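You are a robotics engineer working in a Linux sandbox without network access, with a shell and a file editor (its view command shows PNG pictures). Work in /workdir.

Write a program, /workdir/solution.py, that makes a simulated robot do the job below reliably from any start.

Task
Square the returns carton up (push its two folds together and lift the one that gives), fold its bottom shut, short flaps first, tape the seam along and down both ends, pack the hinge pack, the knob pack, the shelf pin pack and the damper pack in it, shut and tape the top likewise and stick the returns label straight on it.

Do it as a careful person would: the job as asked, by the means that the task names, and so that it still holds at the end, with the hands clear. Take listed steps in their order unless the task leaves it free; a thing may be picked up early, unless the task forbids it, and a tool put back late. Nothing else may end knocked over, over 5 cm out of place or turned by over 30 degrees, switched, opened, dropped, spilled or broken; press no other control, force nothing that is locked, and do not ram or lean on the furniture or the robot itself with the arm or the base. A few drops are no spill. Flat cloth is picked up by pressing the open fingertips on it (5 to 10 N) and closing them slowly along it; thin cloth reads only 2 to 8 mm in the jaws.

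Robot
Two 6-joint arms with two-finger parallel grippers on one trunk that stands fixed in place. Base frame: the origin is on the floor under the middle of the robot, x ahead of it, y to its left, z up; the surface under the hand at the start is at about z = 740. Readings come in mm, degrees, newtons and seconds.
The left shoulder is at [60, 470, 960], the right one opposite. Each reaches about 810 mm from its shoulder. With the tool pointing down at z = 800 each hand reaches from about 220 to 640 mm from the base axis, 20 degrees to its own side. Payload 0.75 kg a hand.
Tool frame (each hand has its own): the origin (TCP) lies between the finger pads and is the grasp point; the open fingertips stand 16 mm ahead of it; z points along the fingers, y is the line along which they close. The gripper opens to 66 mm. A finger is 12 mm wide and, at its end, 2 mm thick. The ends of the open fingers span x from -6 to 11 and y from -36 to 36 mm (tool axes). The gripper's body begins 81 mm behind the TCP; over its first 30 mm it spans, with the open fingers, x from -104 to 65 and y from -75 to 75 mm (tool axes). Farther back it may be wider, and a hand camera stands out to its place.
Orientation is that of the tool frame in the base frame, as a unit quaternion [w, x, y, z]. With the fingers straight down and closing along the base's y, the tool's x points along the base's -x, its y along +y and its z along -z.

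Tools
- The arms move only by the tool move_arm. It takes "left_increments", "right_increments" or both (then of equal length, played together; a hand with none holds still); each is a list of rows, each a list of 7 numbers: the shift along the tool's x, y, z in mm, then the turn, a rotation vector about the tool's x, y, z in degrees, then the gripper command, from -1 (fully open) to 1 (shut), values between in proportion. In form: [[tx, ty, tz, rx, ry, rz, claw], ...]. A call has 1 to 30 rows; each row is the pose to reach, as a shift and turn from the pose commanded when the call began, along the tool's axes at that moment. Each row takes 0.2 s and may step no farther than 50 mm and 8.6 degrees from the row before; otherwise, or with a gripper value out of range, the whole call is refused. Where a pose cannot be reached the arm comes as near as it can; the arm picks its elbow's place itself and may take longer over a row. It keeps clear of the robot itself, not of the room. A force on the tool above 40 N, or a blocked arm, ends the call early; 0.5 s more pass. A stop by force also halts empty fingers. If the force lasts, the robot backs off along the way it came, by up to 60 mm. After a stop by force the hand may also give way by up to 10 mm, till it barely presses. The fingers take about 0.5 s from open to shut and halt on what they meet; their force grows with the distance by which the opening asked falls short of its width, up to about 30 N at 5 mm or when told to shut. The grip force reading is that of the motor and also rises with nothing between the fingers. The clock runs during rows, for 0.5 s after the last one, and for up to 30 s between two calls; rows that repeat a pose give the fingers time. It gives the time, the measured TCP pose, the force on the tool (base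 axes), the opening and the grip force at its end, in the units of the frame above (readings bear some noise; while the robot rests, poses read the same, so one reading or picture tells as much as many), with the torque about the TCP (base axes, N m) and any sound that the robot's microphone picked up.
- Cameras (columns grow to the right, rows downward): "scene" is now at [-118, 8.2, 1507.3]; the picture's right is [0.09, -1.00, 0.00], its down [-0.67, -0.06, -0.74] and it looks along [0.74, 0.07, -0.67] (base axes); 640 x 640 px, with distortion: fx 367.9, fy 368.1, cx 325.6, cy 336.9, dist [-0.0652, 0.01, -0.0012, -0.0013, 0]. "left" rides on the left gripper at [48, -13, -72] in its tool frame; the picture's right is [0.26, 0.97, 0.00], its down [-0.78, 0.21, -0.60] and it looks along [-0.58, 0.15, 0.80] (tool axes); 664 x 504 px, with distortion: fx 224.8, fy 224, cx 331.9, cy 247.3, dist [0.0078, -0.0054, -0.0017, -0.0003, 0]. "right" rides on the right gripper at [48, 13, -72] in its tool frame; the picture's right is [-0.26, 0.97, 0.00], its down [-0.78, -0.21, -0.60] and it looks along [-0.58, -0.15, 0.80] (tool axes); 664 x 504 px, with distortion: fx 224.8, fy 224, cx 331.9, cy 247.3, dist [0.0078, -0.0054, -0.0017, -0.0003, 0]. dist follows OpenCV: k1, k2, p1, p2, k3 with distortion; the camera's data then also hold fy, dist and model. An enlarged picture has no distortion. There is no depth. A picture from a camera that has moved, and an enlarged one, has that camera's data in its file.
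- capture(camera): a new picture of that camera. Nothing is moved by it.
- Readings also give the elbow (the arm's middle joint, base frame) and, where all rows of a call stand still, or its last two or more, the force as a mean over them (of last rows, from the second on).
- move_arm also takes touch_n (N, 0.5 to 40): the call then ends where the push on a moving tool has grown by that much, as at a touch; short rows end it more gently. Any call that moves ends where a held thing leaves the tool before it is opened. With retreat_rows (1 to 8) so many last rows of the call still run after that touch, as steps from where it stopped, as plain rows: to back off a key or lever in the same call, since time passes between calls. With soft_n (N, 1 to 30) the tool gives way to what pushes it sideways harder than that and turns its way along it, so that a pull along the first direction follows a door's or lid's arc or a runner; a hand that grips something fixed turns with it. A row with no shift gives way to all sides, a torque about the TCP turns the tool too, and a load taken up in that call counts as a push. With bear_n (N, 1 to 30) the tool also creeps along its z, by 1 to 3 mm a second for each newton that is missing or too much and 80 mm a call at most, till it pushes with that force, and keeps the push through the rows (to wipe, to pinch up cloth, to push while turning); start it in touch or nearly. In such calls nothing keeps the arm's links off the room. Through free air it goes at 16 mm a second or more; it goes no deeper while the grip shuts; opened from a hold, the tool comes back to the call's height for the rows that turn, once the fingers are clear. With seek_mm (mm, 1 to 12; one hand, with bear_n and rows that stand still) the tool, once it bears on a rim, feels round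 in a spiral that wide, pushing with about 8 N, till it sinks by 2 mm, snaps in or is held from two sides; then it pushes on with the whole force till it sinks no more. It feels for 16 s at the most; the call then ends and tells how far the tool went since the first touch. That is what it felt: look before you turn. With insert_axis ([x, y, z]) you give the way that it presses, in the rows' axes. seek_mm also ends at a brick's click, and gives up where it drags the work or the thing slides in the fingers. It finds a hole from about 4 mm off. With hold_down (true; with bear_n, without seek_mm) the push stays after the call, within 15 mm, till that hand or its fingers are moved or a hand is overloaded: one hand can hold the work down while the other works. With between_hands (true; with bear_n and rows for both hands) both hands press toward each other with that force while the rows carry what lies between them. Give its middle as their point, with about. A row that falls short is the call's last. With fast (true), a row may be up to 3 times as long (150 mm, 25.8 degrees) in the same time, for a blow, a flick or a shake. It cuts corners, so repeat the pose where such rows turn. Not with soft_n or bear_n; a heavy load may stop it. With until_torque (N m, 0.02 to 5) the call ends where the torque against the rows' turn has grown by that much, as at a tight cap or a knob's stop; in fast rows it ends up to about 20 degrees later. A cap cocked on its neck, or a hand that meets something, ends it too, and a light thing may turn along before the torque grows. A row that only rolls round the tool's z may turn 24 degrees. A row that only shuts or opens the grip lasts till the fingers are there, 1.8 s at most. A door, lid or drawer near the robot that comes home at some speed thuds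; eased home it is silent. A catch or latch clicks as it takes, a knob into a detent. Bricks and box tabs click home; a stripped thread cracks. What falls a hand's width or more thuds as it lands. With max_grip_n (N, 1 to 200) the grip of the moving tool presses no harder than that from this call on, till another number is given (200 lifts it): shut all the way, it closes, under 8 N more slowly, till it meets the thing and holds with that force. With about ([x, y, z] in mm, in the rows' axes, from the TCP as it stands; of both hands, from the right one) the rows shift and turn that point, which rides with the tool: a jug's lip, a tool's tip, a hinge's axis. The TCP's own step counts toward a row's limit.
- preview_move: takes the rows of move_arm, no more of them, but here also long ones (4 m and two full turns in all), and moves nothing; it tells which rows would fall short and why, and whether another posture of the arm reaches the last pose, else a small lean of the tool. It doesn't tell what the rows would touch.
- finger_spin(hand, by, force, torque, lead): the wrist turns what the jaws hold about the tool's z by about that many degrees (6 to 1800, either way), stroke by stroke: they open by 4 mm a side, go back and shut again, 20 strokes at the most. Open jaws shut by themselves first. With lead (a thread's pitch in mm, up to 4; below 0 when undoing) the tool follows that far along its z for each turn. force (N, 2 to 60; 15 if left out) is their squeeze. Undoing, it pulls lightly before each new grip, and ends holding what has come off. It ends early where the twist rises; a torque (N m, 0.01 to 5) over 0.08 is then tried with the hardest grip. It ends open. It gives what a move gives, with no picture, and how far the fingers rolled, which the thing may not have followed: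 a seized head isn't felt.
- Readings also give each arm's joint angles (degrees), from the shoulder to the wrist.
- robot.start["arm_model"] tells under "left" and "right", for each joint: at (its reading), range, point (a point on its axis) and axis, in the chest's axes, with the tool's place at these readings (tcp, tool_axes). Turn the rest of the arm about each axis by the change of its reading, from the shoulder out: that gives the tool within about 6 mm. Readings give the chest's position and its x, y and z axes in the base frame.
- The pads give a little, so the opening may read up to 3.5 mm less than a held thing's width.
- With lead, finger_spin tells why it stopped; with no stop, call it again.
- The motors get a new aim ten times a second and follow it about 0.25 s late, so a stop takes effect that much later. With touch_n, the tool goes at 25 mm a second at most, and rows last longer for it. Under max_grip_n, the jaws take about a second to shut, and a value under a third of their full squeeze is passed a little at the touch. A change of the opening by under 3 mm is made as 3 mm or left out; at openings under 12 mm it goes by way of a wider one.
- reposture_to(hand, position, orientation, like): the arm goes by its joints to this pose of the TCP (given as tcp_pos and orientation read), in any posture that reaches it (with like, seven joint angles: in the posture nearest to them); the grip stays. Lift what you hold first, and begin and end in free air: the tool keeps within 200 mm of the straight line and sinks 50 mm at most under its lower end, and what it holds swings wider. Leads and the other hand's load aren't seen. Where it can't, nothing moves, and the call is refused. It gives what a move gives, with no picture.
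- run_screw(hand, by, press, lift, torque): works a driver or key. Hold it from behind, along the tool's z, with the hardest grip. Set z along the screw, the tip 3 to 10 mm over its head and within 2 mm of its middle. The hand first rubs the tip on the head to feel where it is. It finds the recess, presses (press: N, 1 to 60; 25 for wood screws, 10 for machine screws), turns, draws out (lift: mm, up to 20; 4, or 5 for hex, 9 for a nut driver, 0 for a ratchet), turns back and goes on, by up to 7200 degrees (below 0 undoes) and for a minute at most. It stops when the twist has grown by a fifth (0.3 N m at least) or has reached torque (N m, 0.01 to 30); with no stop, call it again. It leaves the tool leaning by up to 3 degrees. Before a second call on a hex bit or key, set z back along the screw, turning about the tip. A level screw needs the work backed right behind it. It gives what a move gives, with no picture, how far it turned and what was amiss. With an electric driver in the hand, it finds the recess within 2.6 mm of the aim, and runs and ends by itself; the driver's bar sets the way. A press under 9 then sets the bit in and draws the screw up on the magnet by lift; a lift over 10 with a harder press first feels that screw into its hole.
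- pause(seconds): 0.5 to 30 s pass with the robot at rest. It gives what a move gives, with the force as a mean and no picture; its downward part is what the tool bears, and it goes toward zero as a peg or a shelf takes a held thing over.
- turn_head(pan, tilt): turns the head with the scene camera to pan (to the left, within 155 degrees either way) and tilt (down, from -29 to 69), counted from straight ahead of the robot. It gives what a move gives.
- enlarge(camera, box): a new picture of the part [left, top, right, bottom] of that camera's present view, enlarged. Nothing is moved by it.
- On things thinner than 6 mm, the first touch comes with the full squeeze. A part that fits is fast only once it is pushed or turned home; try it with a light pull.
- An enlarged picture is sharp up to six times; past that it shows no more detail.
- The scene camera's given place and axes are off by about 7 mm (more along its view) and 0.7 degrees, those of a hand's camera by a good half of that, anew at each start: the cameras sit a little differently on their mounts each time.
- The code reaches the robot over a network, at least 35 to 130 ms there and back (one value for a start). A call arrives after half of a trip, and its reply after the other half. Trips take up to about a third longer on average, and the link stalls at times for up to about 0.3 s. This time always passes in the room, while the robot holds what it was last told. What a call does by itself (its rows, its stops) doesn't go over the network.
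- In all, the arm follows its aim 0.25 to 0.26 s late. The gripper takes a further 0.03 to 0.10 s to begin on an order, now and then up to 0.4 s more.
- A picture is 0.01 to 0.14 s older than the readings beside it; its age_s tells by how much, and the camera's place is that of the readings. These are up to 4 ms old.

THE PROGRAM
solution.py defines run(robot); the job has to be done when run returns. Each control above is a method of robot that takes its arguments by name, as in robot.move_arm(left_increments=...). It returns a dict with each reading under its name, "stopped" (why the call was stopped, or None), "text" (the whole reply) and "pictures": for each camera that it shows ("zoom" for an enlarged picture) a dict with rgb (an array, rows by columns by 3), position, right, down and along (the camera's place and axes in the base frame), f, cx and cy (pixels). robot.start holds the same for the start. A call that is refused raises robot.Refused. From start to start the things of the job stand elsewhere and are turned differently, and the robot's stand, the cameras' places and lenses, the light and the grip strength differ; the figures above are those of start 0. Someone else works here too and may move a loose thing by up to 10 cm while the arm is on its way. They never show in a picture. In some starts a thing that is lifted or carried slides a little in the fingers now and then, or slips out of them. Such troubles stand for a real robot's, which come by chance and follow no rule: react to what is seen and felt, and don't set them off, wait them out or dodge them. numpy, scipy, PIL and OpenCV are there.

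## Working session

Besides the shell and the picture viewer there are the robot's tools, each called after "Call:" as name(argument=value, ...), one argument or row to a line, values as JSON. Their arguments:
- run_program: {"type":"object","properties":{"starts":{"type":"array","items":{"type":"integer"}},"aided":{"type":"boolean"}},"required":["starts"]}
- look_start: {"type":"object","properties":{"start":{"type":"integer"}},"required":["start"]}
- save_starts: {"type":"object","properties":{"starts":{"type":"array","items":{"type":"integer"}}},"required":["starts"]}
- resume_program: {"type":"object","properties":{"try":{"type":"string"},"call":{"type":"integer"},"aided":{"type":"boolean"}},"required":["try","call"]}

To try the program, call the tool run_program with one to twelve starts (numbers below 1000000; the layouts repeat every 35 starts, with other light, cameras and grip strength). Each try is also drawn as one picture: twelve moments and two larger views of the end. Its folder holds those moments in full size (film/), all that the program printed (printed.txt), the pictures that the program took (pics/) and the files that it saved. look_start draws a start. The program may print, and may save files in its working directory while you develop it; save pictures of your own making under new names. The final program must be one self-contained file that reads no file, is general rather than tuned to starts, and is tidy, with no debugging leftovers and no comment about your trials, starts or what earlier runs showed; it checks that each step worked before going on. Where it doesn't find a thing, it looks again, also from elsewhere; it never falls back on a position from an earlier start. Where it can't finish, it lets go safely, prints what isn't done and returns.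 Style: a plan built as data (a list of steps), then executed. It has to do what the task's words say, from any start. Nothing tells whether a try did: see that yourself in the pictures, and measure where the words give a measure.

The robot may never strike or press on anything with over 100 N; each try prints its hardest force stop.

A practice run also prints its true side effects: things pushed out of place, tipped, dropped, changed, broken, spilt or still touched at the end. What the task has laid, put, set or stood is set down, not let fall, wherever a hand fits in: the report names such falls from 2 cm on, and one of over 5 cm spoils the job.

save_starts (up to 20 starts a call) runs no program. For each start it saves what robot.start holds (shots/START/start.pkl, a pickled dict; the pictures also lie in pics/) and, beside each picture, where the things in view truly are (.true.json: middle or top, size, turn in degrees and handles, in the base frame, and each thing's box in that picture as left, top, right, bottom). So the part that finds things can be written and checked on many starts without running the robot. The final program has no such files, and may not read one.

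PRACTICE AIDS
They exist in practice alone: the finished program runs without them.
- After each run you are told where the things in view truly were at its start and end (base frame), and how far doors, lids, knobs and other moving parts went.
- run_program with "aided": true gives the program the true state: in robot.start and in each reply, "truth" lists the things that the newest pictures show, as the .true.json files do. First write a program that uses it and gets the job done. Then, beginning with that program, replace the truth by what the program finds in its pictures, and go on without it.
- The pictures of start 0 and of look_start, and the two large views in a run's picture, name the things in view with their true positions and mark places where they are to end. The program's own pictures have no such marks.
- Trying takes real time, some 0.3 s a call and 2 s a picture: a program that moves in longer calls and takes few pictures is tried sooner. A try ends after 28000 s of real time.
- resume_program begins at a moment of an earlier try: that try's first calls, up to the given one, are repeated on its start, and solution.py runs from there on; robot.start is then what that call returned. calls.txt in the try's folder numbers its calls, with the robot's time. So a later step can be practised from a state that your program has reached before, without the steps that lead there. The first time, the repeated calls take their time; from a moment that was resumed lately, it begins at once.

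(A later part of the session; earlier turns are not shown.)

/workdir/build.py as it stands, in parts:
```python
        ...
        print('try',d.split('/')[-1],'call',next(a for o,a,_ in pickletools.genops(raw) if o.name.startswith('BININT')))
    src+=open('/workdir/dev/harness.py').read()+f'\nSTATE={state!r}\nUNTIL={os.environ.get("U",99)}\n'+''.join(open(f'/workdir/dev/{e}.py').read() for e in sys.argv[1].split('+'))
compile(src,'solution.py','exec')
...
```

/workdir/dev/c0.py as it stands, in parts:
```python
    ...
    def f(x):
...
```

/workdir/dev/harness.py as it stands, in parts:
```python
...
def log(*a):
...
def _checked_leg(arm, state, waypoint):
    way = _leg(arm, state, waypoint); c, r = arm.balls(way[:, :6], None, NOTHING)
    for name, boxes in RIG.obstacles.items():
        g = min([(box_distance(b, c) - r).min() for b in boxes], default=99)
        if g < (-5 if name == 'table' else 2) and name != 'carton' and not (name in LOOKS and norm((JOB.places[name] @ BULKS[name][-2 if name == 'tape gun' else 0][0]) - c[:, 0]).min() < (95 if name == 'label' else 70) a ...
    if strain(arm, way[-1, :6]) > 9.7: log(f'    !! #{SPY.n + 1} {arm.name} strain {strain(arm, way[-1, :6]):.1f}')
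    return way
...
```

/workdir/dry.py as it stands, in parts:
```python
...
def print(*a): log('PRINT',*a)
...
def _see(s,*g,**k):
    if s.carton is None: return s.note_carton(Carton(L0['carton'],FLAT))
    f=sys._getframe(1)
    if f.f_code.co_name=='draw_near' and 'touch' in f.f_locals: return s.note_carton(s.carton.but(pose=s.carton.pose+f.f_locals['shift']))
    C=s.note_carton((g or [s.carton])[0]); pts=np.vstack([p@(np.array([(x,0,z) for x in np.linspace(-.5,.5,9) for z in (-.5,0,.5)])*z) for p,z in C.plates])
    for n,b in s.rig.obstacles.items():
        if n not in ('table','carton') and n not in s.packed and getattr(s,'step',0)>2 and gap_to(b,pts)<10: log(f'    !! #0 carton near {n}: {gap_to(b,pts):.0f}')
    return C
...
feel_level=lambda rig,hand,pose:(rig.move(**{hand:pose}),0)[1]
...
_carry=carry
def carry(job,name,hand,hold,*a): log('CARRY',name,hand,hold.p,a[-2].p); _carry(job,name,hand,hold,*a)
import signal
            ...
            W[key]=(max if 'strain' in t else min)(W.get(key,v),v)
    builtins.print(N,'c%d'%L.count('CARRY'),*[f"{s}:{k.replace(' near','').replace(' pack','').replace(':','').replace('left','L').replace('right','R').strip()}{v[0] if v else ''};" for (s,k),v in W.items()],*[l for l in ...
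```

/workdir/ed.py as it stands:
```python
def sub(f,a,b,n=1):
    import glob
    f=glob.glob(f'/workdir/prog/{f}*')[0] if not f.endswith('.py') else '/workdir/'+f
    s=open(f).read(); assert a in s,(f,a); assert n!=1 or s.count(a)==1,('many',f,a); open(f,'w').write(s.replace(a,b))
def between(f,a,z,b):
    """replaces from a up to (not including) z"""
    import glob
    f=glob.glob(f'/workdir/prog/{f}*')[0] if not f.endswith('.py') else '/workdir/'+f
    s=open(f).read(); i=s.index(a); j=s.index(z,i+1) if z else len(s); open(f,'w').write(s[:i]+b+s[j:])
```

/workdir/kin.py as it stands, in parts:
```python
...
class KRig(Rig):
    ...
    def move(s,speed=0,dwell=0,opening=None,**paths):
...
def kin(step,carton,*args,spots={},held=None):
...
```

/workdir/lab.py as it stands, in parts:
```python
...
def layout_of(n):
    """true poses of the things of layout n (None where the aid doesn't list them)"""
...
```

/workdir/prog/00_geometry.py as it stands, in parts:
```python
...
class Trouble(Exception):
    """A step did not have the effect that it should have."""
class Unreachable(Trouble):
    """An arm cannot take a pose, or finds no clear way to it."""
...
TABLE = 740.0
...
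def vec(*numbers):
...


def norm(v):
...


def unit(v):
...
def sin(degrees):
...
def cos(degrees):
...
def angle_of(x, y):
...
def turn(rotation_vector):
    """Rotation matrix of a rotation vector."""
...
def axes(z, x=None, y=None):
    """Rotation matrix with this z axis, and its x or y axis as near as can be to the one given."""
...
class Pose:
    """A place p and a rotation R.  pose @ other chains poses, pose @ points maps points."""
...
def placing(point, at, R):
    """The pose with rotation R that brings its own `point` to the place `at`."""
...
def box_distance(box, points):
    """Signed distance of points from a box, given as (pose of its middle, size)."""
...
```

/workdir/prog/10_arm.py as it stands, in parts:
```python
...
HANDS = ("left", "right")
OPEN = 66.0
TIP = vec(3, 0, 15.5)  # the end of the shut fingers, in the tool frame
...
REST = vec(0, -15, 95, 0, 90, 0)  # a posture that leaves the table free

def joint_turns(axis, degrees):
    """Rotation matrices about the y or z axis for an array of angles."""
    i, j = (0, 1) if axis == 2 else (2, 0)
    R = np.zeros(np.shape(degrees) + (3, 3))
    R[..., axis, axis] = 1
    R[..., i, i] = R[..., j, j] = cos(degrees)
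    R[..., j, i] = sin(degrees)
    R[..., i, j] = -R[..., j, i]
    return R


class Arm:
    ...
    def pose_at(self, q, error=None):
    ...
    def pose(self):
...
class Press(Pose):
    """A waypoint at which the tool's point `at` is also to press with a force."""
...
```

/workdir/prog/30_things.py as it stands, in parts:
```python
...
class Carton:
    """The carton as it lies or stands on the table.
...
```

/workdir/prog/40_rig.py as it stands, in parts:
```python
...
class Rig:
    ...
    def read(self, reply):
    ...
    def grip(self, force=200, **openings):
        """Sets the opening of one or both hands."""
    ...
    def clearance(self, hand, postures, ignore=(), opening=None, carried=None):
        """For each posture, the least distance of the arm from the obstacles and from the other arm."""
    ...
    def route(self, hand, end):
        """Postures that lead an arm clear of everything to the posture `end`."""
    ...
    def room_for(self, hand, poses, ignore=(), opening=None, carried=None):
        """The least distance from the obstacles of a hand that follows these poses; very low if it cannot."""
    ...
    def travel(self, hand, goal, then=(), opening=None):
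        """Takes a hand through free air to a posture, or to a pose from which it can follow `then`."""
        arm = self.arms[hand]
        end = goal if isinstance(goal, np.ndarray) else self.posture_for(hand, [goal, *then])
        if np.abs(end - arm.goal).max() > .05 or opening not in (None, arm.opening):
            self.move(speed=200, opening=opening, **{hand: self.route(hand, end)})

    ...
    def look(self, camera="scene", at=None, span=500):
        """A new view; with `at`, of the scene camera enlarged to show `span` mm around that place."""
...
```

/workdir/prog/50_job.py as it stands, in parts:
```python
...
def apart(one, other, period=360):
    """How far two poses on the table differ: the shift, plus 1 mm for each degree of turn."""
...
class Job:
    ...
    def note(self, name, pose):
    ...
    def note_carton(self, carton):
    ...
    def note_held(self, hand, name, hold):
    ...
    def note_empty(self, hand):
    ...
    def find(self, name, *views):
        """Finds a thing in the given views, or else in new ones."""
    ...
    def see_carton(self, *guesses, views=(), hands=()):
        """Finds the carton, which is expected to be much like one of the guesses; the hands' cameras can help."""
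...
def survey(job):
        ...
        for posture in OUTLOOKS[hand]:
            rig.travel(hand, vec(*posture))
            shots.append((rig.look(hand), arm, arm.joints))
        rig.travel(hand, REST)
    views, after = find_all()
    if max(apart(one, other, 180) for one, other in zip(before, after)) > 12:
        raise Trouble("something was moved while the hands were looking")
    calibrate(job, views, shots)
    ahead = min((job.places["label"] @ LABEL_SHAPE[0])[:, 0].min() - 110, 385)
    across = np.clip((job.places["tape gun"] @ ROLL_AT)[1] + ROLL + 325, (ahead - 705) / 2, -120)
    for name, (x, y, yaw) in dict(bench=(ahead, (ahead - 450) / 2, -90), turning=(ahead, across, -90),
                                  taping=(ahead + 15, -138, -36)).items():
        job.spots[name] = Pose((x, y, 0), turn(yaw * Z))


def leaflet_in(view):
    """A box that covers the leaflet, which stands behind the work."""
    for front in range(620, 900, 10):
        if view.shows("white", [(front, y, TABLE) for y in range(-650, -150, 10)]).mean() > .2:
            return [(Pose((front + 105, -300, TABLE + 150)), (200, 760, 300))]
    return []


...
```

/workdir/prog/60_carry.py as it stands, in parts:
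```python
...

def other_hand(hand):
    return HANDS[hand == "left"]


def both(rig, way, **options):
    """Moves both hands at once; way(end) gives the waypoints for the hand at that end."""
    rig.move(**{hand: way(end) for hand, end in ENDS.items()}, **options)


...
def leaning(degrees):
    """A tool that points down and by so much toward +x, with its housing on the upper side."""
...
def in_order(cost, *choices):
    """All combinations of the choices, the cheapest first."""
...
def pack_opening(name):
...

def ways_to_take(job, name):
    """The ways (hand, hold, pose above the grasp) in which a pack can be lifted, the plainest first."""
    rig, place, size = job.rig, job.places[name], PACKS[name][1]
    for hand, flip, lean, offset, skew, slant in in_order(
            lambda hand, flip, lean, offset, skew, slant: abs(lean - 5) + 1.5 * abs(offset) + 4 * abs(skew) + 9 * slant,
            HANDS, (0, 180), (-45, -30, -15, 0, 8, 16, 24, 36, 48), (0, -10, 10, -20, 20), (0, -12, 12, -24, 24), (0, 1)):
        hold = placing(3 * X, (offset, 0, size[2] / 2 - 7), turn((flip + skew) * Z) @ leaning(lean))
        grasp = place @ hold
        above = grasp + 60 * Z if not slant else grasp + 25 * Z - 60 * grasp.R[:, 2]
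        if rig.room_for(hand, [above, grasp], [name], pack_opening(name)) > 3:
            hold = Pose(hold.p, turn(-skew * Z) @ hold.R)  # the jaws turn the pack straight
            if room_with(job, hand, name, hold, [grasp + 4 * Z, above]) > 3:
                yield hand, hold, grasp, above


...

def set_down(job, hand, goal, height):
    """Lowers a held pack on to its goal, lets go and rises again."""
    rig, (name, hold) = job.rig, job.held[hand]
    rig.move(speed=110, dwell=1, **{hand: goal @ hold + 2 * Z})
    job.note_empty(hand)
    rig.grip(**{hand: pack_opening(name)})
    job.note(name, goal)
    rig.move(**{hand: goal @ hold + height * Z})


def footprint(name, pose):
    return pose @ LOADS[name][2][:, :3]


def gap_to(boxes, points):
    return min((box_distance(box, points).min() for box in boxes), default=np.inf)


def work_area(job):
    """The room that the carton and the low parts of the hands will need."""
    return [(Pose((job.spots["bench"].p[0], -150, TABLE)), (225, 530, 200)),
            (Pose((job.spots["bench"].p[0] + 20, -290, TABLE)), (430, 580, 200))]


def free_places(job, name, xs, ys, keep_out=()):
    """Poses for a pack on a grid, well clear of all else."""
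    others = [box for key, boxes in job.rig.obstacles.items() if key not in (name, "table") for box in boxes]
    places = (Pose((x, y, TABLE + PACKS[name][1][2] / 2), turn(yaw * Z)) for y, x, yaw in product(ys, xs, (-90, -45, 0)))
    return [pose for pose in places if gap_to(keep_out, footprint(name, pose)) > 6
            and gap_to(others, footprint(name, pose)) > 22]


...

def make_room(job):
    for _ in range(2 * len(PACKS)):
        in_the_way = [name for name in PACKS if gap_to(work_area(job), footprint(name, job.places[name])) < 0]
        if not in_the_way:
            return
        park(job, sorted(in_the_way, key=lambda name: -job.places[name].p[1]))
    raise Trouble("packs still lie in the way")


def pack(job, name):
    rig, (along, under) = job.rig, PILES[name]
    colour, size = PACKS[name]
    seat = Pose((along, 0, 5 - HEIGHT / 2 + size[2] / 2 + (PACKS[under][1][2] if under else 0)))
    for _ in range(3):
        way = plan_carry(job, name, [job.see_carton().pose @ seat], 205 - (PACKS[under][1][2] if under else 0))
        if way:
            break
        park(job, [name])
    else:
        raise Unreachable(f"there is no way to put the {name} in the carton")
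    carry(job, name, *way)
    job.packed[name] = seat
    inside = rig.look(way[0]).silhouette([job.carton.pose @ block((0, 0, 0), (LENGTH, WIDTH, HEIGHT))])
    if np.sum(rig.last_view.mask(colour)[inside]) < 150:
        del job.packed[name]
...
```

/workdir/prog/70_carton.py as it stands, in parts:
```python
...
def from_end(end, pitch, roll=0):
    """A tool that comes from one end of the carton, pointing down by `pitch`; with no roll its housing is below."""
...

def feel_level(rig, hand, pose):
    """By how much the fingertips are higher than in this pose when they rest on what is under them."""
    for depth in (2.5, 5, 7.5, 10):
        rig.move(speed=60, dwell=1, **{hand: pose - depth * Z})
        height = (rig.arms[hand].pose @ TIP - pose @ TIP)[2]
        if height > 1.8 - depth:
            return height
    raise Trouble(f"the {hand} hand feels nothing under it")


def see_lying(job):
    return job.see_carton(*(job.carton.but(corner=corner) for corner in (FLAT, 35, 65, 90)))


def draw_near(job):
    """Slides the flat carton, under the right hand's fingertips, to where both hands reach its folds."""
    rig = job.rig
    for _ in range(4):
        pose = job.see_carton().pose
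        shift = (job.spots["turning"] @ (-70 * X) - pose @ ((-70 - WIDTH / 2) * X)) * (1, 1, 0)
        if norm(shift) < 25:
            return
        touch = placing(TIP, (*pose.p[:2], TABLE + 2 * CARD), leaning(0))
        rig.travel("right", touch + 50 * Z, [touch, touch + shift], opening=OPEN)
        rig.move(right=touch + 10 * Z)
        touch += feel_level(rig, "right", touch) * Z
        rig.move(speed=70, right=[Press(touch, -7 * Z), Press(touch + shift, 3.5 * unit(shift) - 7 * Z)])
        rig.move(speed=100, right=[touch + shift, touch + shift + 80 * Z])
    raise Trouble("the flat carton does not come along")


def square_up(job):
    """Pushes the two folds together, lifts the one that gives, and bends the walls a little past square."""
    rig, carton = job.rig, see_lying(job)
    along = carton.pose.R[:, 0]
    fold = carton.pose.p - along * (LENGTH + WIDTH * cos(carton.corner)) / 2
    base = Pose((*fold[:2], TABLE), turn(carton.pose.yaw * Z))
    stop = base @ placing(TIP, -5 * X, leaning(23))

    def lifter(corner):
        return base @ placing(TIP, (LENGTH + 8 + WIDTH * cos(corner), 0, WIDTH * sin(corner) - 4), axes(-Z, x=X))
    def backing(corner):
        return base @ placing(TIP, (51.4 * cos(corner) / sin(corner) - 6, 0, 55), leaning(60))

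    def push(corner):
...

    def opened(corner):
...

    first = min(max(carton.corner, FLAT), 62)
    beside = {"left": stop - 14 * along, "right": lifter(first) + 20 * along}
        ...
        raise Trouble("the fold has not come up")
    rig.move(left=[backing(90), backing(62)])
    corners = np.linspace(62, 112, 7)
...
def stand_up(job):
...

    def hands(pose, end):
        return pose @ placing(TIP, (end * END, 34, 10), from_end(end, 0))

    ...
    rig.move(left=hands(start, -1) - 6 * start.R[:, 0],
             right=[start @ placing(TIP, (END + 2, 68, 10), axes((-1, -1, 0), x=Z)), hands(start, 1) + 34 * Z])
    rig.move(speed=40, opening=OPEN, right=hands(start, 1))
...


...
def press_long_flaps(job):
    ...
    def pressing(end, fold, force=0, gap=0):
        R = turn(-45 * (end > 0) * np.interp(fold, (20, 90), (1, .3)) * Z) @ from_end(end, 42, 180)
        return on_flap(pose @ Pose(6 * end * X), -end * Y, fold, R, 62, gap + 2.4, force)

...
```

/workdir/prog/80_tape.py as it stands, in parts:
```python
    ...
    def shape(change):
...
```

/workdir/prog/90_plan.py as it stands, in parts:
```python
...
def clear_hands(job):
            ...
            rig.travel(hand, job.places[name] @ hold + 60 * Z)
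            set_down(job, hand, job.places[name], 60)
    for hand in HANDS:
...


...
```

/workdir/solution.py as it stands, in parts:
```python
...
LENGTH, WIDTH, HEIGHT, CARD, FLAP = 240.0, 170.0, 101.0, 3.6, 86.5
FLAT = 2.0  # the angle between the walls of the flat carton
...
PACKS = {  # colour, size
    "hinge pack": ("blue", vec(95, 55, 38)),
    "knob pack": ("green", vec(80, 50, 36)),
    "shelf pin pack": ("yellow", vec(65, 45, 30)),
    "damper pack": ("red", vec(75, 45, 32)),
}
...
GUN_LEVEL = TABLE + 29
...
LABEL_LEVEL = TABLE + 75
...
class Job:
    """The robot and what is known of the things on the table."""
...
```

```bash
cd /workdir && python3 - <<'E'
from ed import *
between('50','    ahead = min(','def leaflet_in','''    choose_spots(job)


def choose_spots(job):
    """Lays out the work so that both hands reach it and it keeps off the label feeder and the tape gun."""
    def room(x, y):
        rim = [(x + dx, y + dy, LABEL_LEVEL) for dx in range(0, 166, 15) for dy in range(0, 127, 14)]
        beyond = [(x + dx, y - 320, GUN_LEVEL) for dx in range(-140, 141, 20)]
        gap = min(gap_to(job.rig.obstacles["label"], np.array(rim)), gap_to(job.rig.obstacles["tape gun"], np.array(beyond)))
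        return min(gap, 25) + x / 20 - abs(y + 150) / 40

    ahead = min((job.places["label"] @ LABEL_SHAPE[0])[:, 0].min() - 108, 385)
    turning = max(((x, y) for x in (385, 370, 355) for y in range(-110, x - 556, -10)), key=lambda spot: room(*spot))
    for name, (x, y, yaw) in dict(bench=(ahead, (ahead - 450) / 2, -90), turning=(*turning, -90),
                                  taping=(max(ahead + 15, 370), -138, -36)).items():
        job.spots[name] = Pose((x, y, 0), turn(yaw * Z))


''')
between('60','def gap_to','def free_places','''def work_area(job):
    """The room that the carton and the low parts of the hands will need."""
    return [(job.spots["bench"] + TABLE * Z, (290, 225, 200)), (job.spots["taping"] + TABLE * Z, (310, 240, 200)),
            (job.spots["turning"] @ Pose((100, 0, TABLE)), (560, 380, 200))]


''')
open('prog/00_geometry.py','a').write('''

def gap_to(boxes, points):
    return min((box_distance(box, points).min() for box in boxes), default=np.inf)
''')
sub('70','turn(-45 * (end > 0) * np.interp(fold, (20, 90), (1, .3)) * Z) @ from_end(end, 42, 180)','turn(8 * (end > 0) * Z) @ from_end(end, 42, 180)')
sub('70','''        return base @ placing(TIP, (51.4 * cos(corner) / sin(corner) - 6, 0, 55), leaning(60))''','''        tip = base @ vec(51.4 * cos(corner) / sin(corner) - 6, 0, 55)
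        return placing(TIP, tip, turn(min(base.yaw, -85) * Z) @ leaning(60))''')
sub('70','rig.move(left=[backing(90), backing(62)])','rig.move(opening=40 if base.yaw < -80 else 14, left=[backing(90), backing(62)])')
sub('70','(end * END, 34, 10)','(end * END, 34, 20)')
sub('70','(END + 2, 68, 10)','(END + 2, 68, 12)')
sub('70','''        if norm(shift) < 25:''','''        shift[0] = max(shift[0], 190 - np.vstack(job.carton.shape)[:, 0].min())
        if norm(shift) < 20:''')
sub('40','''        if np.abs(end - arm.goal).max() > .05 or''','''        other = self.arms[other_hand(hand)]
        if not other.effort.any() and self.clearance(hand, end, ignore=self.obstacles)[0] < 10:
            self.move(speed=200, **{other.name: self.route(other.name, REST)})
        if np.abs(end - arm.goal).max() > .05 or''')
between('60','def other_hand','def both(','')
sub('10','def joint_turns','''def other_hand(hand):
    return HANDS[hand == "left"]


def joint_turns''')
sub('dev/harness.py',"near {name}: {g:.0f}')","near {name}: {g:.0f}'); os.environ.get('B') and log('ball', [np.unravel_index((box_distance(b, c) - r).argmin(), c.shape[:2])[1] for b in boxes], [(box_distance(b, c) - r).min().round() for b in boxes], arm.pose_at(way[-1, :6]).p)")
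E
B=1 V=1 python3 dry.py 23 | sed 's/np.int64//g; s/np.float64//g' | cut -c1-150 | grep -B1 -A1 '!!\|PRINT' | head -50
cat > /tmp/k.py <<'E'
exec(open('/workdir/kin.py').read())
for n in (5,7,11):
    L=layout_of(n); job=Job.__new__(Job); job.rig=KRig(); job.packed={}; job.places={}
    for k in ['label','shelf pin pack','damper pack']: job.note(k,L[k])
    job.note_carton(Carton(L['carton'],FLAT))
    for name in list(PACKS)[2:]:
        place,size=L[name],PACKS[name][1]; res=[]
        if place.p[0]<500: continue
        for hand,flip,lean,offset,skew in product(HANDS,(0,180),(-45,-30,0,16,24,36,48),(0,-20,20),(0,-12,12,-24,24)):
            g=place@placing(3 * X, (offset, 0, size[2] / 2 - 7), turn((flip + skew) * Z) @ leaning(lean))
            r=job.rig.room_for(hand,[g],[name],61)
            if r>-30: res.append((round(r),hand[0],flip,lean,offset,skew))
        print(n,name,place.p,round(place.yaw),L['label'].p,sorted(res)[::-1][:5],len(list(ways_to_take(job,name))))
E
python3 /tmp/k.py
```

```text
-3 square the carton up #56 t170
    !! #59 left near label: -17
ball [(9), (20)] [(-3.0), (-17.0)] [435.1 -10.3 761.4]
    !! #60 left near label: -17
ball [(9), (20)] [(-5.0), (-17.0)] [435.1 -10.3 755.4]
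    !! #62 left near label: -12
ball [(9), (20)] [(-5.0), (-12.0)] [435.1 -10.3 756.4]
    !! #62 left near label: -12
ball [(9), (20)] [(-4.0), (-12.0)] [431.4 -23.8 756.4]
    !! #63 left near label: -12
ball [(18), (20)] [(7.0), (-12.0)] [431.4 -23.8 756.4]
    !! #64 left near label: -12
ball [(18), (20)] [(7.0), (-12.0)] [431.4 -23.8 756.4]
    !! #64 left near label: -12
ball [(18), (20)] [(7.0), (-12.0)] [431.4 -23.8 756.4]
    !! #64 left near label: -12
ball [(18), (20)] [(7.0), (-12.0)] [431.4 -23.8 756.4]
    !! #65 left near label: -12
ball [(18), (20)] [(7.0), (-12.0)] [431.4 -23.8 756.4]
    !! #65 left near label: -12
ball [(18), (20)] [(7.0), (-12.0)] [431.4 -23.8 756.4]
    !! #65 left near label: -12
ball [(18), (20)] [(7.0), (-12.0)] [431.4 -23.8 756.4]
    !! #65 left near label: -12
ball [(18), (20)] [(7.0), (-12.0)] [431.4 -23.8 756.4]
    !! #65 left near label: -12
ball [(18), (20)] [(7.0), (-12.0)] [431.4 -23.8 756.4]
    !! #65 left near label: -12
ball [(18), (20)] [(7.0), (-12.0)] [431.4 -23.8 756.4]
    !! #65 left near label: -12
ball [(18), (20)] [(7.0), (-12.0)] [431.4 -23.8 756.4]
    !! #65 left near label: -12
ball [(18), (20)] [(7.0), (-12.0)] [431.4 -23.8 756.4]
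    !! #66 left near label: -17
ball [(9), (20)] [(0.0), (-17.0)] [434.  -14.2 761.4]
    !! #67 left near label: -17
ball [(8), (20)] [(-4.0), (-17.0)] [434.  -14.5 805.3]
    !! #67 left near label: -5
ball [(8), (20)] [(-4.0), (-5.0)] [426.8 -40.9 805.3]
    !! #68 left near label: -5
ball [(18), (20)] [(7.0), (-5.0)] [426.8 -40.9 805.3]
    !! #68 left near label: -5
ball [(9), (20)] [(5.0), (-5.0)] [429.1 -32.2 805.3]
    !! #68 left near label: -5
ball [(20), (20)] [(3.0), (-5.0)] [431.2 -24.5 805.3]
    !! #68 left near label: -5
ball [(8), (20)] [(-2.0), (-5.0)] [433.2 -17.1 805.3]
    !! #68 left near label: -6
ball [(8), (20)] [(-6.0), (-5.0)] [435.2  -9.9 805.3]
    !! #68 left near label: -7
5 shelf pin pack [ 579. -103.  755.] -94 [ 665. -126.  815.] [(1, 'r', 180, 48, 20, -24), (-2, 'r', 0, -45, 20, -24), (-2, 'r', 0, -45, 0, -24), (-3, 'r', 180, 48, 0, -24), (-5, 'r', 180, 36, 20, -24)] 0
5 damper pack [585. -16. 756.] -90 [ 665. -126.  815.] [] 0
7 shelf pin pack [ 630. -104.  755.] -97 [595.  30. 815.] [(11, 'r', 180, 48, 20, -24), (1, 'r', 0, -45, 20, -24)] 2
11 shelf pin pack [516.  -5. 755.] -99 [598.  37. 815.] [(11, 'r', 180, 48, 20, -12), (11, 'r', 180, 48, 20, -24), (11, 'r', 180, 48, 0, -24), (10, 'r', 180, 48, 20, 0), (10, 'r', 180, 36, 20, -12)] 10
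11 damper pack [ 578. -131.  756.] -52 [598.  37. 815.] [] 0
```

```bash
cd /workdir && python3 - <<'E'
from ed import *
between('60','def ways_to_take','def set_down','''def feel_level(rig, hand, pose):
    """By how much the fingertips are higher than in this pose when they rest on what is under them."""
    for depth in (2.5, 5, 7.5, 10):
        rig.move(speed=60, dwell=1, **{hand: pose - depth * Z})
        height = (rig.arms[hand].pose @ TIP - pose @ TIP)[2]
        if height > 1.8 - depth:
            return height
    raise Trouble(f"the {hand} hand feels nothing under it")


def drag(rig, hand, touch, shift, opening):
    """Slides a thing over the table under the fingertips."""
    rig.travel(hand, touch + 50 * Z, [touch, touch + shift], opening=opening)
    rig.move(**{hand: touch + 10 * Z})
    touch += feel_level(rig, hand, touch) * Z
    rig.move(speed=70, **{hand: [Press(touch, -7 * Z), Press(touch + shift, 3.5 * unit(shift) - 7 * Z)]})
    rig.move(speed=100, **{hand: [touch + shift, touch + shift + 60 * Z]})


def room_with(job, name, hold, poses):
    balls = LOADS[name][2]
    return job.rig.room_for("left", poses, [name], pack_opening(name), np.c_[hold.inverse @ balls[:, :3], balls[:, 3]])


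def plan_carry(job, name, goals, height):
    """The plainest way for the left hand to take a pack and set it down, from a height, on one of the goals."""
    place, size = job.places[name], PACKS[name][1]
    for flip, lean, offset, slant in in_order(
            lambda flip, lean, offset, slant: abs(lean - 5) + 1.5 * abs(offset) + 9 * slant,
            (0, 180), (-30, -15, 0, 8, 16, 24, 32, 42), (0, -10, 10, -20, 20), (0, 1)):
        hold = placing(3 * X, (offset, 0, size[2] / 2 - 7), turn(flip * Z) @ leaning(lean))
        grasp = place @ hold
        above = grasp + 25 * Z - 60 * grasp.R[:, 2] if slant else grasp + 60 * Z
        if (job.rig.room_for("left", [above, grasp], [name], pack_opening(name)) > 3
                and room_with(job, name, hold, [grasp + 5 * Z, above]) > 3):
            for goal in goals:
                if room_with(job, name, hold, [goal @ hold + height * Z, goal @ hold + 8 * Z]) > 6:
                    return hold, above, goal, height
    return None


def carry(job, name, hold, above, goal, height):
    """Takes a pack with the left hand and sets it down."""
    rig, before, width = job.rig, job.places[name], PACKS[name][1][1]
    rig.travel("left", above, [before @ hold], opening=pack_opening(name))
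    above = rig.left.target
    now = job.find(name, rig.look("left"))
    if apart(before, now, 180) > 16 or apart(rig.left.target, above) > 1:
        raise Trouble(f"the {name} has been moved")
    rig.move(speed=90, dwell=1, left=before @ hold + (now.p - before.p))
    rig.grip(PACK_GRIP, left=0)
    if abs(rig.width("left") - width) > 8:
        raise Trouble(f"the fingers have missed the {name}")
    job.note_held("left", name, hold)
    rig.move(speed=100, left=[rig.left.target + 8 * Z, above])
    rig.travel("left", goal @ hold + height * Z, [goal @ hold])
    if rig.width("left") < width - 12:
        raise Trouble(f"the {name} has slipped out")
    set_down(job, goal, height)


''')
between('60','def set_down','def footprint','''def set_down(job, goal, height):
    """Lowers the held pack on to its goal, lets go and rises again."""
    rig, (name, hold) = job.rig, job.held["left"]
    rig.move(speed=110, dwell=1, left=goal @ hold + 2 * Z)
    job.note_empty("left")
    rig.grip(left=pack_opening(name))
    job.note(name, goal)
    rig.move(left=goal @ hold + height * Z)


''')
between('60','def work_area','def make_room','''def work_area(job):
    """The room that the carton and the low parts of the hands will need."""
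    return [(job.spots["bench"] + TABLE * Z, (290, 225, 200)), (job.spots["taping"] + TABLE * Z, (310, 240, 200)),
            (job.spots["turning"] @ Pose((100, 0, TABLE)), (560, 380, 200))]


def others_than(job, name):
    return [box for key, boxes in job.rig.obstacles.items() if key not in (name, "table") for box in boxes]


def parking_places(job, name):
    """Poses for a pack at the left of the work area, well clear of all else."""
    area, others = work_area(job), others_than(job, name)
    places = (Pose((x, y, TABLE + PACKS[name][1][2] / 2), turn(yaw * Z))
              for y, x, yaw in product(range(305, 140, -15), range(305, 540, 15), (-90, -45, 0)))
    return [pose for pose in places if gap_to(area, footprint(name, pose)) > 6 and gap_to(others, footprint(name, pose)) > 22]


def plan_drag(job, name):
    """A way to slide a pack that cannot be gripped toward the left arm: hand, touch and shift."""
    rig, place, others = job.rig, job.places[name], others_than(job, name)
    outline = footprint(name, place)
    shifts = [length * vec(cos(way), sin(way), 0) for length in (60, 120, 180, 240) for way in range(0, 360, 12)]
    for shift in sorted(shifts, key=lambda shift: norm((place.p + shift)[:2] - (400, 200)) + norm(shift) / 3)[:50]:
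        if gap_to(others, np.vstack([outline + shift * k / 8 for k in range(1, 9)])) < min(gap_to(others, outline), 8):
            continue
        for (hand, arm), lean in product(rig.arms.items(), (30, 40, 50)):
            heading = angle_of(*(place.p - arm.shoulder)[:2])
            touch = placing(TIP, place @ (PACKS[name][1] * Z / 2) - 4 * unit(shift), turn(heading * Z) @ leaning(lean))
            if rig.room_for(hand, [touch + 50 * Z, touch, touch + shift, touch + shift + 60 * Z], [name], 22) > 5:
                return hand, touch, shift
    return None


def park(job, names):
    """Carries one of these packs out of the work area, or else slides one nearer."""
    for name in names:
        way = plan_carry(job, name, parking_places(job, name), 60)
        if way:
            carry(job, name, *way)
            return job.find(name, job.rig.look("left"))
    for name in names:
        way = plan_drag(job, name)
        if way:
            drag(job.rig, *way, opening=22)
            job.rig.travel(way[0], REST)
            job.note(name, job.places[name] + way[2])
            return job.find(name)
    raise Unreachable(f"there is no way to move the {names[0]} aside")


''')
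sub('60','range(2 * len(PACKS))','range(3 * len(PACKS))')
sub('60','rig.look(way[0]).sil','rig.look("left").sil')
sub('60','''    colour, size = PACKS[name]
''','''    colour, size = PACKS[name]
    rig.travel("right", REST)
''')
sub('90','set_down(job, hand, job','set_down(job, job')
between('70','def feel_level','def see_lying','')
between('70','def draw_near','    first = min(','''class Squaring:
    """Where the hands go to square a carton that lies on its front wall."""

    def __init__(self, carton):
        self.carton, self.along = carton, carton.pose.R[:, 0]
        fold = carton.pose.p - self.along * (LENGTH + WIDTH * cos(carton.corner)) / 2
        self.base = Pose((*fold[:2], TABLE), turn(carton.pose.yaw * Z))
        self.stop = self.base @ placing(TIP, -5 * X, leaning(23))  # the left hand at the fold that stays down

    def lifter(self, corner):
        """The right hand at the fold that gives."""
        return self.base @ placing(TIP, (LENGTH + 8 + WIDTH * cos(corner), 0, WIDTH * sin(corner) - 4), axes(-Z, x=X))

    def backing(self, corner):
        """The left hand at the wall that has come up."""
        tip = self.base @ vec(51.4 * cos(corner) / sin(corner) - 6, 0, 55)
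        return placing(TIP, tip, turn(min(self.base.yaw, -85) * Z) @ leaning(60))

    def push(self, corner):
        """The force that bends the four creases."""
        return self.along * min(16, 300 * (LENGTH + WIDTH * cos(corner)) / (LENGTH * WIDTH * sin(corner)))

    def opened(self, corner):
        shift = self.along * WIDTH / 2 * (cos(corner) - cos(self.carton.corner))
        return self.carton.but(pose=self.carton.pose + shift, corner=corner)

    def room(self, job):
        """How far the carton and the hands keep from all else."""
        rig, aside = job.rig, 20 * self.along
        return min(gap_to(others_than(job, "carton"), np.vstack(self.carton.shape)),
                   rig.room_for("left", [self.stop - aside + 45 * Z, self.stop - aside, self.stop + 2 * aside],
                                ["carton", "table"], 40),
                   rig.room_for("left", [self.backing(62), self.backing(115)], ["carton"], 40),
                   rig.room_for("right", [self.lifter(FLAT) + aside, self.lifter(115)], ["carton", "table"], 50))


def draw_near(job):
    """Slides the flat carton to where both hands have room at its folds."""
    for _ in range(4):
        carton = job.see_carton()
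        wanted = (job.spots["turning"] @ (-70 * X) - carton.pose @ ((-70 - WIDTH / 2) * X)) * (1, 1, 0)
        if norm(wanted) < 50 and Squaring(carton).room(job) > 8:
            return
        shifts = (wanted + (x, y, 0) for x, y in in_order(np.hypot, range(-36, 37, 12), range(-36, 37, 12)))
        shift = max(shifts, key=lambda shift: min(Squaring(carton.but(pose=carton.pose + shift)).room(job), 20))
        drag(job.rig, "right", placing(TIP, (*carton.pose.p[:2], TABLE + 2 * CARD), leaning(0)), shift, OPEN)
    raise Trouble("the flat carton does not come along")


def square_up(job):
    """Pushes the two folds together, lifts the one that gives, and bends the walls a little past square."""
    rig, carton = job.rig, see_lying(job)
    work = Squaring(carton)
    along, stop, lifter, backing, push, opened = work.along, work.stop, work.lifter, work.backing, work.push, work.opened
''')
sub('70','norm(wanted) < 50','norm(wanted) < 60')
sub('dry.py',"'touch' in f.f_locals","'shift' in f.f_locals")
sub('dry.py',"def carry(job,name,hand,hold,*a): log('CARRY',name,hand,hold.p,a[-2].p); _carry(job,name,hand,hold,*a)","def carry(job,name,hold,*a): log('CARRY',name,hold.p,a[-2].p); _carry(job,name,hold,*a)\n_drag=drag\ndef drag(rig,hand,touch,shift,opening): log('DRAG',hand,touch.p,shift); _drag(rig,hand,touch,shift,opening)")
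sub('dry.py',"'c%d'%L.count('CARRY')","'c%d'%L.count('CARRY')+'d%d'%L.count('DRAG')")
sub('dev/harness.py',"> 9.7:","> 10:")
sub('dev/harness.py',"arm.opening > 55","arm.opening > 55 or arm.opening == 22")
E
time timeout 570 python3 dry.py all 2>&1 | cut -c1-230
```

```text
0 c1d1 ^^^^^^^
  File "/workdir/dev/p.py", line 51, in experiment
    if not carry_out(job, *step): log('GAVE UP'); return
           ~~~~~~~~~^^^^^^^^^^^^
  File "/workdir/prog/90_plan.py", line 55, in carry_out
    action(job, *arguments)
    ~~~~~~^^^^^^^^^^^^^^^^^
  File "/workdir/prog/70_carton.py", line 87, in square_up
    rig.move(opening=40 if base.yaw < -80 else 14, left=[backing(90), backing(62)])
                           ^^^^
NameError: name 'base' is not defined. Did you mean: 'eased'?
1 c2d1 ^^^^^^^
  File "/workdir/dev/p.py", line 51, in experiment
    if not carry_out(job, *step): log('GAVE UP'); return
           ~~~~~~~~~^^^^^^^^^^^^
  File "/workdir/prog/90_plan.py", line 55, in carry_out
    action(job, *arguments)
    ~~~~~~^^^^^^^^^^^^^^^^^
  File "/workdir/prog/70_carton.py", line 87, in square_up
    rig.move(opening=40 if base.yaw < -80 else 14, left=[backing(90), backing(62)])
                           ^^^^
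NameError: name 'base' is not defined. Did you mean: 'eased'?
2 c2d3 ^^^^^^^
  File "/workdir/dev/p.py", line 51, in experiment
    if not carry_out(job, *step): log('GAVE UP'); return
           ~~~~~~~~~^^^^^^^^^^^^
  File "/workdir/prog/90_plan.py", line 55, in carry_out
    action(job, *arguments)
    ~~~~~~^^^^^^^^^^^^^^^^^
  File "/workdir/prog/70_carton.py", line 87, in square_up
    rig.move(opening=40 if base.yaw < -80 else 14, left=[backing(90), backing(62)])
                           ^^^^
NameError: name 'base' is not defined. Did you mean: 'eased'?
3 c2d1 ^^^^^^^
  File "/workdir/dev/p.py", line 51, in experiment
    if not carry_out(job, *step): log('GAVE UP'); return
           ~~~~~~~~~^^^^^^^^^^^^
  File "/workdir/prog/90_plan.py", line 55, in carry_out
    action(job, *arguments)
    ~~~~~~^^^^^^^^^^^^^^^^^
  File "/workdir/prog/70_carton.py", line 87, in square_up
    rig.move(opening=40 if base.yaw < -80 else 14, left=[backing(90), backing(62)])
                           ^^^^
NameError: name 'base' is not defined. Did you mean: 'eased'?
4 c2d1 ^^^^^^^
  File "/workdir/dev/p.py", line 51, in experiment
    if not carry_out(job, *step): log('GAVE UP'); return
           ~~~~~~~~~^^^^^^^^^^^^
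  File "/workdir/prog/90_plan.py", line 55, in carry_out
    action(job, *arguments)
    ~~~~~~^^^^^^^^^^^^^^^^^
  File "/workdir/prog/70_carton.py", line 87, in square_up
    rig.move(opening=40 if base.yaw < -80 else 14, left=[backing(90), backing(62)])
                           ^^^^
NameError: name 'base' is not defined. Did you mean: 'eased'?
5 c4d3 ^^^^^^^
  File "/workdir/dev/p.py", line 51, in experiment
    if not carry_out(job, *step): log('GAVE UP'); return
           ~~~~~~~~~^^^^^^^^^^^^
  File "/workdir/prog/90_plan.py", line 55, in carry_out
    action(job, *arguments)
    ~~~~~~^^^^^^^^^^^^^^^^^
  File "/workdir/prog/70_carton.py", line 87, in square_up
    rig.move(opening=40 if base.yaw < -80 else 14, left=[backing(90), backing(62)])
                           ^^^^
NameError: name 'base' is not defined. Did you mean: 'eased'?
6 c2d0 ^^^^^^^
  File "/workdir/dev/p.py", line 51, in experiment
    if not carry_out(job, *step): log('GAVE UP'); return
           ~~~~~~~~~^^^^^^^^^^^^
  File "/workdir/prog/90_plan.py", line 55, in carry_out
    action(job, *arguments)
    ~~~~~~^^^^^^^^^^^^^^^^^
  File "/workdir/prog/70_carton.py", line 87, in square_up
    rig.move(opening=40 if base.yaw < -80 else 14, left=[backing(90), backing(62)])
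                           ^^^^
NameError: name 'base' is not defined. Did you mean: 'eased'?
7 c2d1 ^^^^^^^
  File "/workdir/dev/p.py", line 51, in experiment
    if not carry_out(job, *step): log('GAVE UP'); return
           ~~~~~~~~~^^^^^^^^^^^^
  File "/workdir/prog/90_plan.py", line 55, in carry_out
    action(job, *arguments)
    ~~~~~~^^^^^^^^^^^^^^^^^
  File "/workdir/prog/70_carton.py", line 87, in square_up
    rig.move(opening=40 if base.yaw < -80 else 14, left=[backing(90), backing(62)])
                           ^^^^
NameError: name 'base' is not defined. Did you mean: 'eased'?
8 c1d2 ^^^^^^^
  File "/workdir/dev/p.py", line 51, in experiment
    if not carry_out(job, *step): log('GAVE UP'); return
           ~~~~~~~~~^^^^^^^^^^^^
  File "/workdir/prog/90_plan.py", line 55, in carry_out
    action(job, *arguments)
    ~~~~~~^^^^^^^^^^^^^^^^^
  File "/workdir/prog/70_carton.py", line 87, in square_up
    rig.move(opening=40 if base.yaw < -80 else 14, left=[backing(90), backing(62)])
                           ^^^^
NameError: name 'base' is not defined. Did you mean: 'eased'?
9 c1d2 
/workdir/prog/00_geometry.py:40: RuntimeWarning: invalid value encountered in divide
  return np.asarray(v, float) / norm(v)
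numpy/linalg/_linalg.py:2431: RuntimeWarning: invalid value encountered in det
  r = _umath_linalg.det(a, signature=signature)
10 c2d2 ^^^^^^^
  File "/workdir/dev/p.py", line 51, in experiment
    if not carry_out(job, *step): log('GAVE UP'); return
           ~~~~~~~~~^^^^^^^^^^^^
  File "/workdir/prog/90_plan.py", line 55, in carry_out
    action(job, *arguments)
    ~~~~~~^^^^^^^^^^^^^^^^^
  File "/workdir/prog/70_carton.py", line 87, in square_up
    rig.move(opening=40 if base.yaw < -80 else 14, left=[backing(90), backing(62)])
                           ^^^^
NameError: name 'base' is not defined. Did you mean: 'eased'?
11 c3d3 ^^^^^^^
  File "/workdir/dev/p.py", line 51, in experiment
    if not carry_out(job, *step): log('GAVE UP'); return
           ~~~~~~~~~^^^^^^^^^^^^
  File "/workdir/prog/90_plan.py", line 55, in carry_out
    action(job, *arguments)
    ~~~~~~^^^^^^^^^^^^^^^^^
  File "/workdir/prog/70_carton.py", line 87, in square_up
    rig.move(opening=40 if base.yaw < -80 else 14, left=[backing(90), backing(62)])
                           ^^^^
NameError: name 'base' is not defined. Did you mean: 'eased'?
12 c1d0 PRINT make room for the carton: there is no way to move the shelf pin pack aside
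13 c2d1 ^^^^^^^
  File "/workdir/dev/p.py", line 51, in experiment
    if not carry_out(job, *step): log('GAVE UP'); return
           ~~~~~~~~~^^^^^^^^^^^^
  File "/workdir/prog/90_plan.py", line 55, in carry_out
    action(job, *arguments)
    ~~~~~~^^^^^^^^^^^^^^^^^
  File "/workdir/prog/70_carton.py", line 87, in square_up
    rig.move(opening=40 if base.yaw < -80 else 14, left=[backing(90), backing(62)])
                           ^^^^
NameError: name 'base' is not defined. Did you mean: 'eased'?
14 c1d0 ^^^^^^^
  File "/workdir/dev/p.py", line 51, in experiment
    if not carry_out(job, *step): log('GAVE UP'); return
           ~~~~~~~~~^^^^^^^^^^^^
  File "/workdir/prog/90_plan.py", line 55, in carry_out
    action(job, *arguments)
    ~~~~~~^^^^^^^^^^^^^^^^^
  File "/workdir/prog/70_carton.py", line 87, in square_up
    rig.move(opening=40 if base.yaw < -80 else 14, left=[backing(90), backing(62)])
                           ^^^^
NameError: name 'base' is not defined. Did you mean: 'eased'?
15 c2d2 1:L singular; ^^^^^^^
  File "/workdir/dev/p.py", line 51, in experiment
    if not carry_out(job, *step): log('GAVE UP'); return
           ~~~~~~~~~^^^^^^^^^^^^
  File "/workdir/prog/90_plan.py", line 55, in carry_out
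    action(job, *arguments)
    ~~~~~~^^^^^^^^^^^^^^^^^
  File "/workdir/prog/70_carton.py", line 87, in square_up
    rig.move(opening=40 if base.yaw < -80 else 14, left=[backing(90), backing(62)])
                           ^^^^
NameError: name 'base' is not defined. Did you mean: 'eased'?
16 c1d0 ^^^^^^^
  File "/workdir/dev/p.py", line 51, in experiment
    if not carry_out(job, *step): log('GAVE UP'); return
           ~~~~~~~~~^^^^^^^^^^^^
  File "/workdir/prog/90_plan.py", line 55, in carry_out
    action(job, *arguments)
    ~~~~~~^^^^^^^^^^^^^^^^^
  File "/workdir/prog/70_carton.py", line 87, in square_up
    rig.move(opening=40 if base.yaw < -80 else 14, left=[backing(90), backing(62)])
                           ^^^^
NameError: name 'base' is not defined. Did you mean: 'eased'?
17 c1d2 ^^^^^^^
  File "/workdir/dev/p.py", line 51, in experiment
    if not carry_out(job, *step): log('GAVE UP'); return
           ~~~~~~~~~^^^^^^^^^^^^
  File "/workdir/prog/90_plan.py", line 55, in carry_out
    action(job, *arguments)
    ~~~~~~^^^^^^^^^^^^^^^^^
  File "/workdir/prog/70_carton.py", line 87, in square_up
    rig.move(opening=40 if base.yaw < -80 else 14, left=[backing(90), backing(62)])
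                           ^^^^
NameError: name 'base' is not defined. Did you mean: 'eased'?
18 c3d3 ^^^^^^^
  File "/workdir/dev/p.py", line 51, in experiment
    if not carry_out(job, *step): log('GAVE UP'); return
           ~~~~~~~~~^^^^^^^^^^^^
  File "/workdir/prog/90_plan.py", line 55, in carry_out
    action(job, *arguments)
    ~~~~~~^^^^^^^^^^^^^^^^^
  File "/workdir/prog/70_carton.py", line 87, in square_up
    rig.move(opening=40 if base.yaw < -80 else 14, left=[backing(90), backing(62)])
                           ^^^^
NameError: name 'base' is not defined. Did you mean: 'eased'?
19 c2d1 ^^^^^^^
  File "/workdir/dev/p.py", line 51, in experiment
    if not carry_out(job, *step): log('GAVE UP'); return
           ~~~~~~~~~^^^^^^^^^^^^
  File "/workdir/prog/90_plan.py", line 55, in carry_out
    action(job, *arguments)
    ~~~~~~^^^^^^^^^^^^^^^^^
  File "/workdir/prog/70_carton.py", line 87, in square_up
    rig.move(opening=40 if base.yaw < -80 else 14, left=[backing(90), backing(62)])
                           ^^^^
NameError: name 'base' is not defined. Did you mean: 'eased'?
20 c2d0 ^^^^^^^
  File "/workdir/dev/p.py", line 51, in experiment
    if not carry_out(job, *step): log('GAVE UP'); return
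           ~~~~~~~~~^^^^^^^^^^^^
  File "/workdir/prog/90_plan.py", line 55, in carry_out
    action(job, *arguments)
    ~~~~~~^^^^^^^^^^^^^^^^^
  File "/workdir/prog/70_carton.py", line 87, in square_up
    rig.move(opening=40 if base.yaw < -80 else 14, left=[backing(90), backing(62)])
                           ^^^^
NameError: name 'base' is not defined. Did you mean: 'eased'?
21 c2d3 ^^^^^^^
  File "/workdir/dev/p.py", line 51, in experiment
    if not carry_out(job, *step): log('GAVE UP'); return
           ~~~~~~~~~^^^^^^^^^^^^
  File "/workdir/prog/90_plan.py", line 55, in carry_out
    action(job, *arguments)
    ~~~~~~^^^^^^^^^^^^^^^^^
  File "/workdir/prog/70_carton.py", line 87, in square_up
    rig.move(opening=40 if base.yaw < -80 else 14, left=[backing(90), backing(62)])
                           ^^^^
NameError: name 'base' is not defined. Did you mean: 'eased'?
22 c2d1 ^^^^^^^
  File "/workdir/dev/p.py", line 51, in experiment
    if not carry_out(job, *step): log('GAVE UP'); return
           ~~~~~~~~~^^^^^^^^^^^^
  File "/workdir/prog/90_plan.py", line 55, in carry_out
    action(job, *arguments)
    ~~~~~~^^^^^^^^^^^^^^^^^
  File "/workdir/prog/70_carton.py", line 87, in square_up
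    rig.move(opening=40 if base.yaw < -80 else 14, left=[backing(90), backing(62)])
                           ^^^^
NameError: name 'base' is not defined. Did you mean: 'eased'?
23 c1d3 
/workdir/prog/00_geometry.py:40: RuntimeWarning: invalid value encountered in divide
  return np.asarray(v, float) / norm(v)
numpy/linalg/_linalg.py:2431: RuntimeWarning: invalid value encountered in det
  r = _umath_linalg.det(a, signature=signature)
24 c1d0 ^^^^^^^
  File "/workdir/dev/p.py", line 51, in experiment
    if not carry_out(job, *step): log('GAVE UP'); return
           ~~~~~~~~~^^^^^^^^^^^^
  File "/workdir/prog/90_plan.py", line 55, in carry_out
    action(job, *arguments)
    ~~~~~~^^^^^^^^^^^^^^^^^
  File "/workdir/prog/70_carton.py", line 87, in square_up
    rig.move(opening=40 if base.yaw < -80 else 14, left=[backing(90), backing(62)])
                           ^^^^
NameError: name 'base' is not defined. Did you mean: 'eased'?
25 c2d1 ^^^^^^^
  File "/workdir/dev/p.py", line 51, in experiment
    if not carry_out(job, *step): log('GAVE UP'); return
           ~~~~~~~~~^^^^^^^^^^^^
  File "/workdir/prog/90_plan.py", line 55, in carry_out
    action(job, *arguments)
    ~~~~~~^^^^^^^^^^^^^^^^^
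  File "/workdir/prog/70_carton.py", line 87, in square_up
    rig.move(opening=40 if base.yaw < -80 else 14, left=[backing(90), backing(62)])
                           ^^^^
NameError: name 'base' is not defined. Did you mean: 'eased'?
26 c2d0 3:carton label9.0; ^^^^^^^
  File "/workdir/dev/p.py", line 51, in experiment
    if not carry_out(job, *step): log('GAVE UP'); return
           ~~~~~~~~~^^^^^^^^^^^^
  File "/workdir/prog/90_plan.py", line 55, in carry_out
    action(job, *arguments)
    ~~~~~~^^^^^^^^^^^^^^^^^
  File "/workdir/prog/70_carton.py", line 87, in square_up
    rig.move(opening=40 if base.yaw < -80 else 14, left=[backing(90), backing(62)])
                           ^^^^
NameError: name 'base' is not defined. Did you mean: 'eased'?
27 c2d2 1:L singular; ^^^^^^^
  File "/workdir/dev/p.py", line 51, in experiment
    if not carry_out(job, *step): log('GAVE UP'); return
           ~~~~~~~~~^^^^^^^^^^^^
  File "/workdir/prog/90_plan.py", line 55, in carry_out
    action(job, *arguments)
    ~~~~~~^^^^^^^^^^^^^^^^^
  File "/workdir/prog/70_carton.py", line 87, in square_up
    rig.move(opening=40 if base.yaw < -80 else 14, left=[backing(90), backing(62)])
                           ^^^^
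NameError: name 'base' is not defined. Did you mean: 'eased'?
28 c2d1 ^^^^^^^
  File "/workdir/dev/p.py", line 51, in experiment
    if not carry_out(job, *step): log('GAVE UP'); return
           ~~~~~~~~~^^^^^^^^^^^^
  File "/workdir/prog/90_plan.py", line 55, in carry_out
    action(job, *arguments)
    ~~~~~~^^^^^^^^^^^^^^^^^
  File "/workdir/prog/70_carton.py", line 87, in square_up
    rig.move(opening=40 if base.yaw < -80 else 14, left=[backing(90), backing(62)])
                           ^^^^
NameError: name 'base' is not defined. Did you mean: 'eased'?
29 c2d0 ^^^^^^^
  File "/workdir/dev/p.py", line 51, in experiment
    if not carry_out(job, *step): log('GAVE UP'); return
           ~~~~~~~~~^^^^^^^^^^^^
  File "/workdir/prog/90_plan.py", line 55, in carry_out
    action(job, *arguments)
    ~~~~~~^^^^^^^^^^^^^^^^^
  File "/workdir/prog/70_carton.py", line 87, in square_up
    rig.move(opening=40 if base.yaw < -80 else 14, left=[backing(90), backing(62)])
                           ^^^^
NameError: name 'base' is not defined. Did you mean: 'eased'?
30 c2d0 ^^^^^^^
  File "/workdir/dev/p.py", line 51, in experiment
    if not carry_out(job, *step): log('GAVE UP'); return
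           ~~~~~~~~~^^^^^^^^^^^^
  File "/workdir/prog/90_plan.py", line 55, in carry_out
    action(job, *arguments)
    ~~~~~~^^^^^^^^^^^^^^^^^
  File "/workdir/prog/70_carton.py", line 87, in square_up
    rig.move(opening=40 if base.yaw < -80 else 14, left=[backing(90), backing(62)])
                           ^^^^
NameError: name 'base' is not defined. Did you mean: 'eased'?
31 c3d2 ^^^^^^^
  File "/workdir/dev/p.py", line 51, in experiment
    if not carry_out(job, *step): log('GAVE UP'); return
           ~~~~~~~~~^^^^^^^^^^^^
  File "/workdir/prog/90_plan.py", line 55, in carry_out
    action(job, *arguments)
    ~~~~~~^^^^^^^^^^^^^^^^^
  File "/workdir/prog/70_carton.py", line 87, in square_up
    rig.move(opening=40 if base.yaw < -80 else 14, left=[backing(90), backing(62)])
                           ^^^^
NameError: name 'base' is not defined. Did you mean: 'eased'?
32 c2d1 ^^^^^^^
  File "/workdir/dev/p.py", line 51, in experiment
    if not carry_out(job, *step): log('GAVE UP'); return
           ~~~~~~~~~^^^^^^^^^^^^
  File "/workdir/prog/90_plan.py", line 55, in carry_out
    action(job, *arguments)
    ~~~~~~^^^^^^^^^^^^^^^^^
  File "/workdir/prog/70_carton.py", line 87, in square_up
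    rig.move(opening=40 if base.yaw < -80 else 14, left=[backing(90), backing(62)])
                           ^^^^
NameError: name 'base' is not defined. Did you mean: 'eased'?
33 c2d2 ^^^^^^^
  File "/workdir/dev/p.py", line 51, in experiment
    if not carry_out(job, *step): log('GAVE UP'); return
           ~~~~~~~~~^^^^^^^^^^^^
  File "/workdir/prog/90_plan.py", line 55, in carry_out
    action(job, *arguments)
    ~~~~~~^^^^^^^^^^^^^^^^^
  File "/workdir/prog/70_carton.py", line 87, in square_up
    rig.move(opening=40 if base.yaw < -80 else 14, left=[backing(90), backing(62)])
                           ^^^^
NameError: name 'base' is not defined. Did you mean: 'eased'?
34 c3d1 ^^^^^^^
  File "/workdir/dev/p.py", line 51, in experiment
    if not carry_out(job, *step): log('GAVE UP'); return
           ~~~~~~~~~^^^^^^^^^^^^
  File "/workdir/prog/90_plan.py", line 55, in carry_out
    action(job, *arguments)
    ~~~~~~^^^^^^^^^^^^^^^^^
  File "/workdir/prog/70_carton.py", line 87, in square_up
    rig.move(opening=40 if base.yaw < -80 else 14, left=[backing(90), backing(62)])
                           ^^^^
NameError: name 'base' is not defined. Did you mean: 'eased'?
real	0m52.807s
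user	1m41.643s
sys	0m2.254s
```

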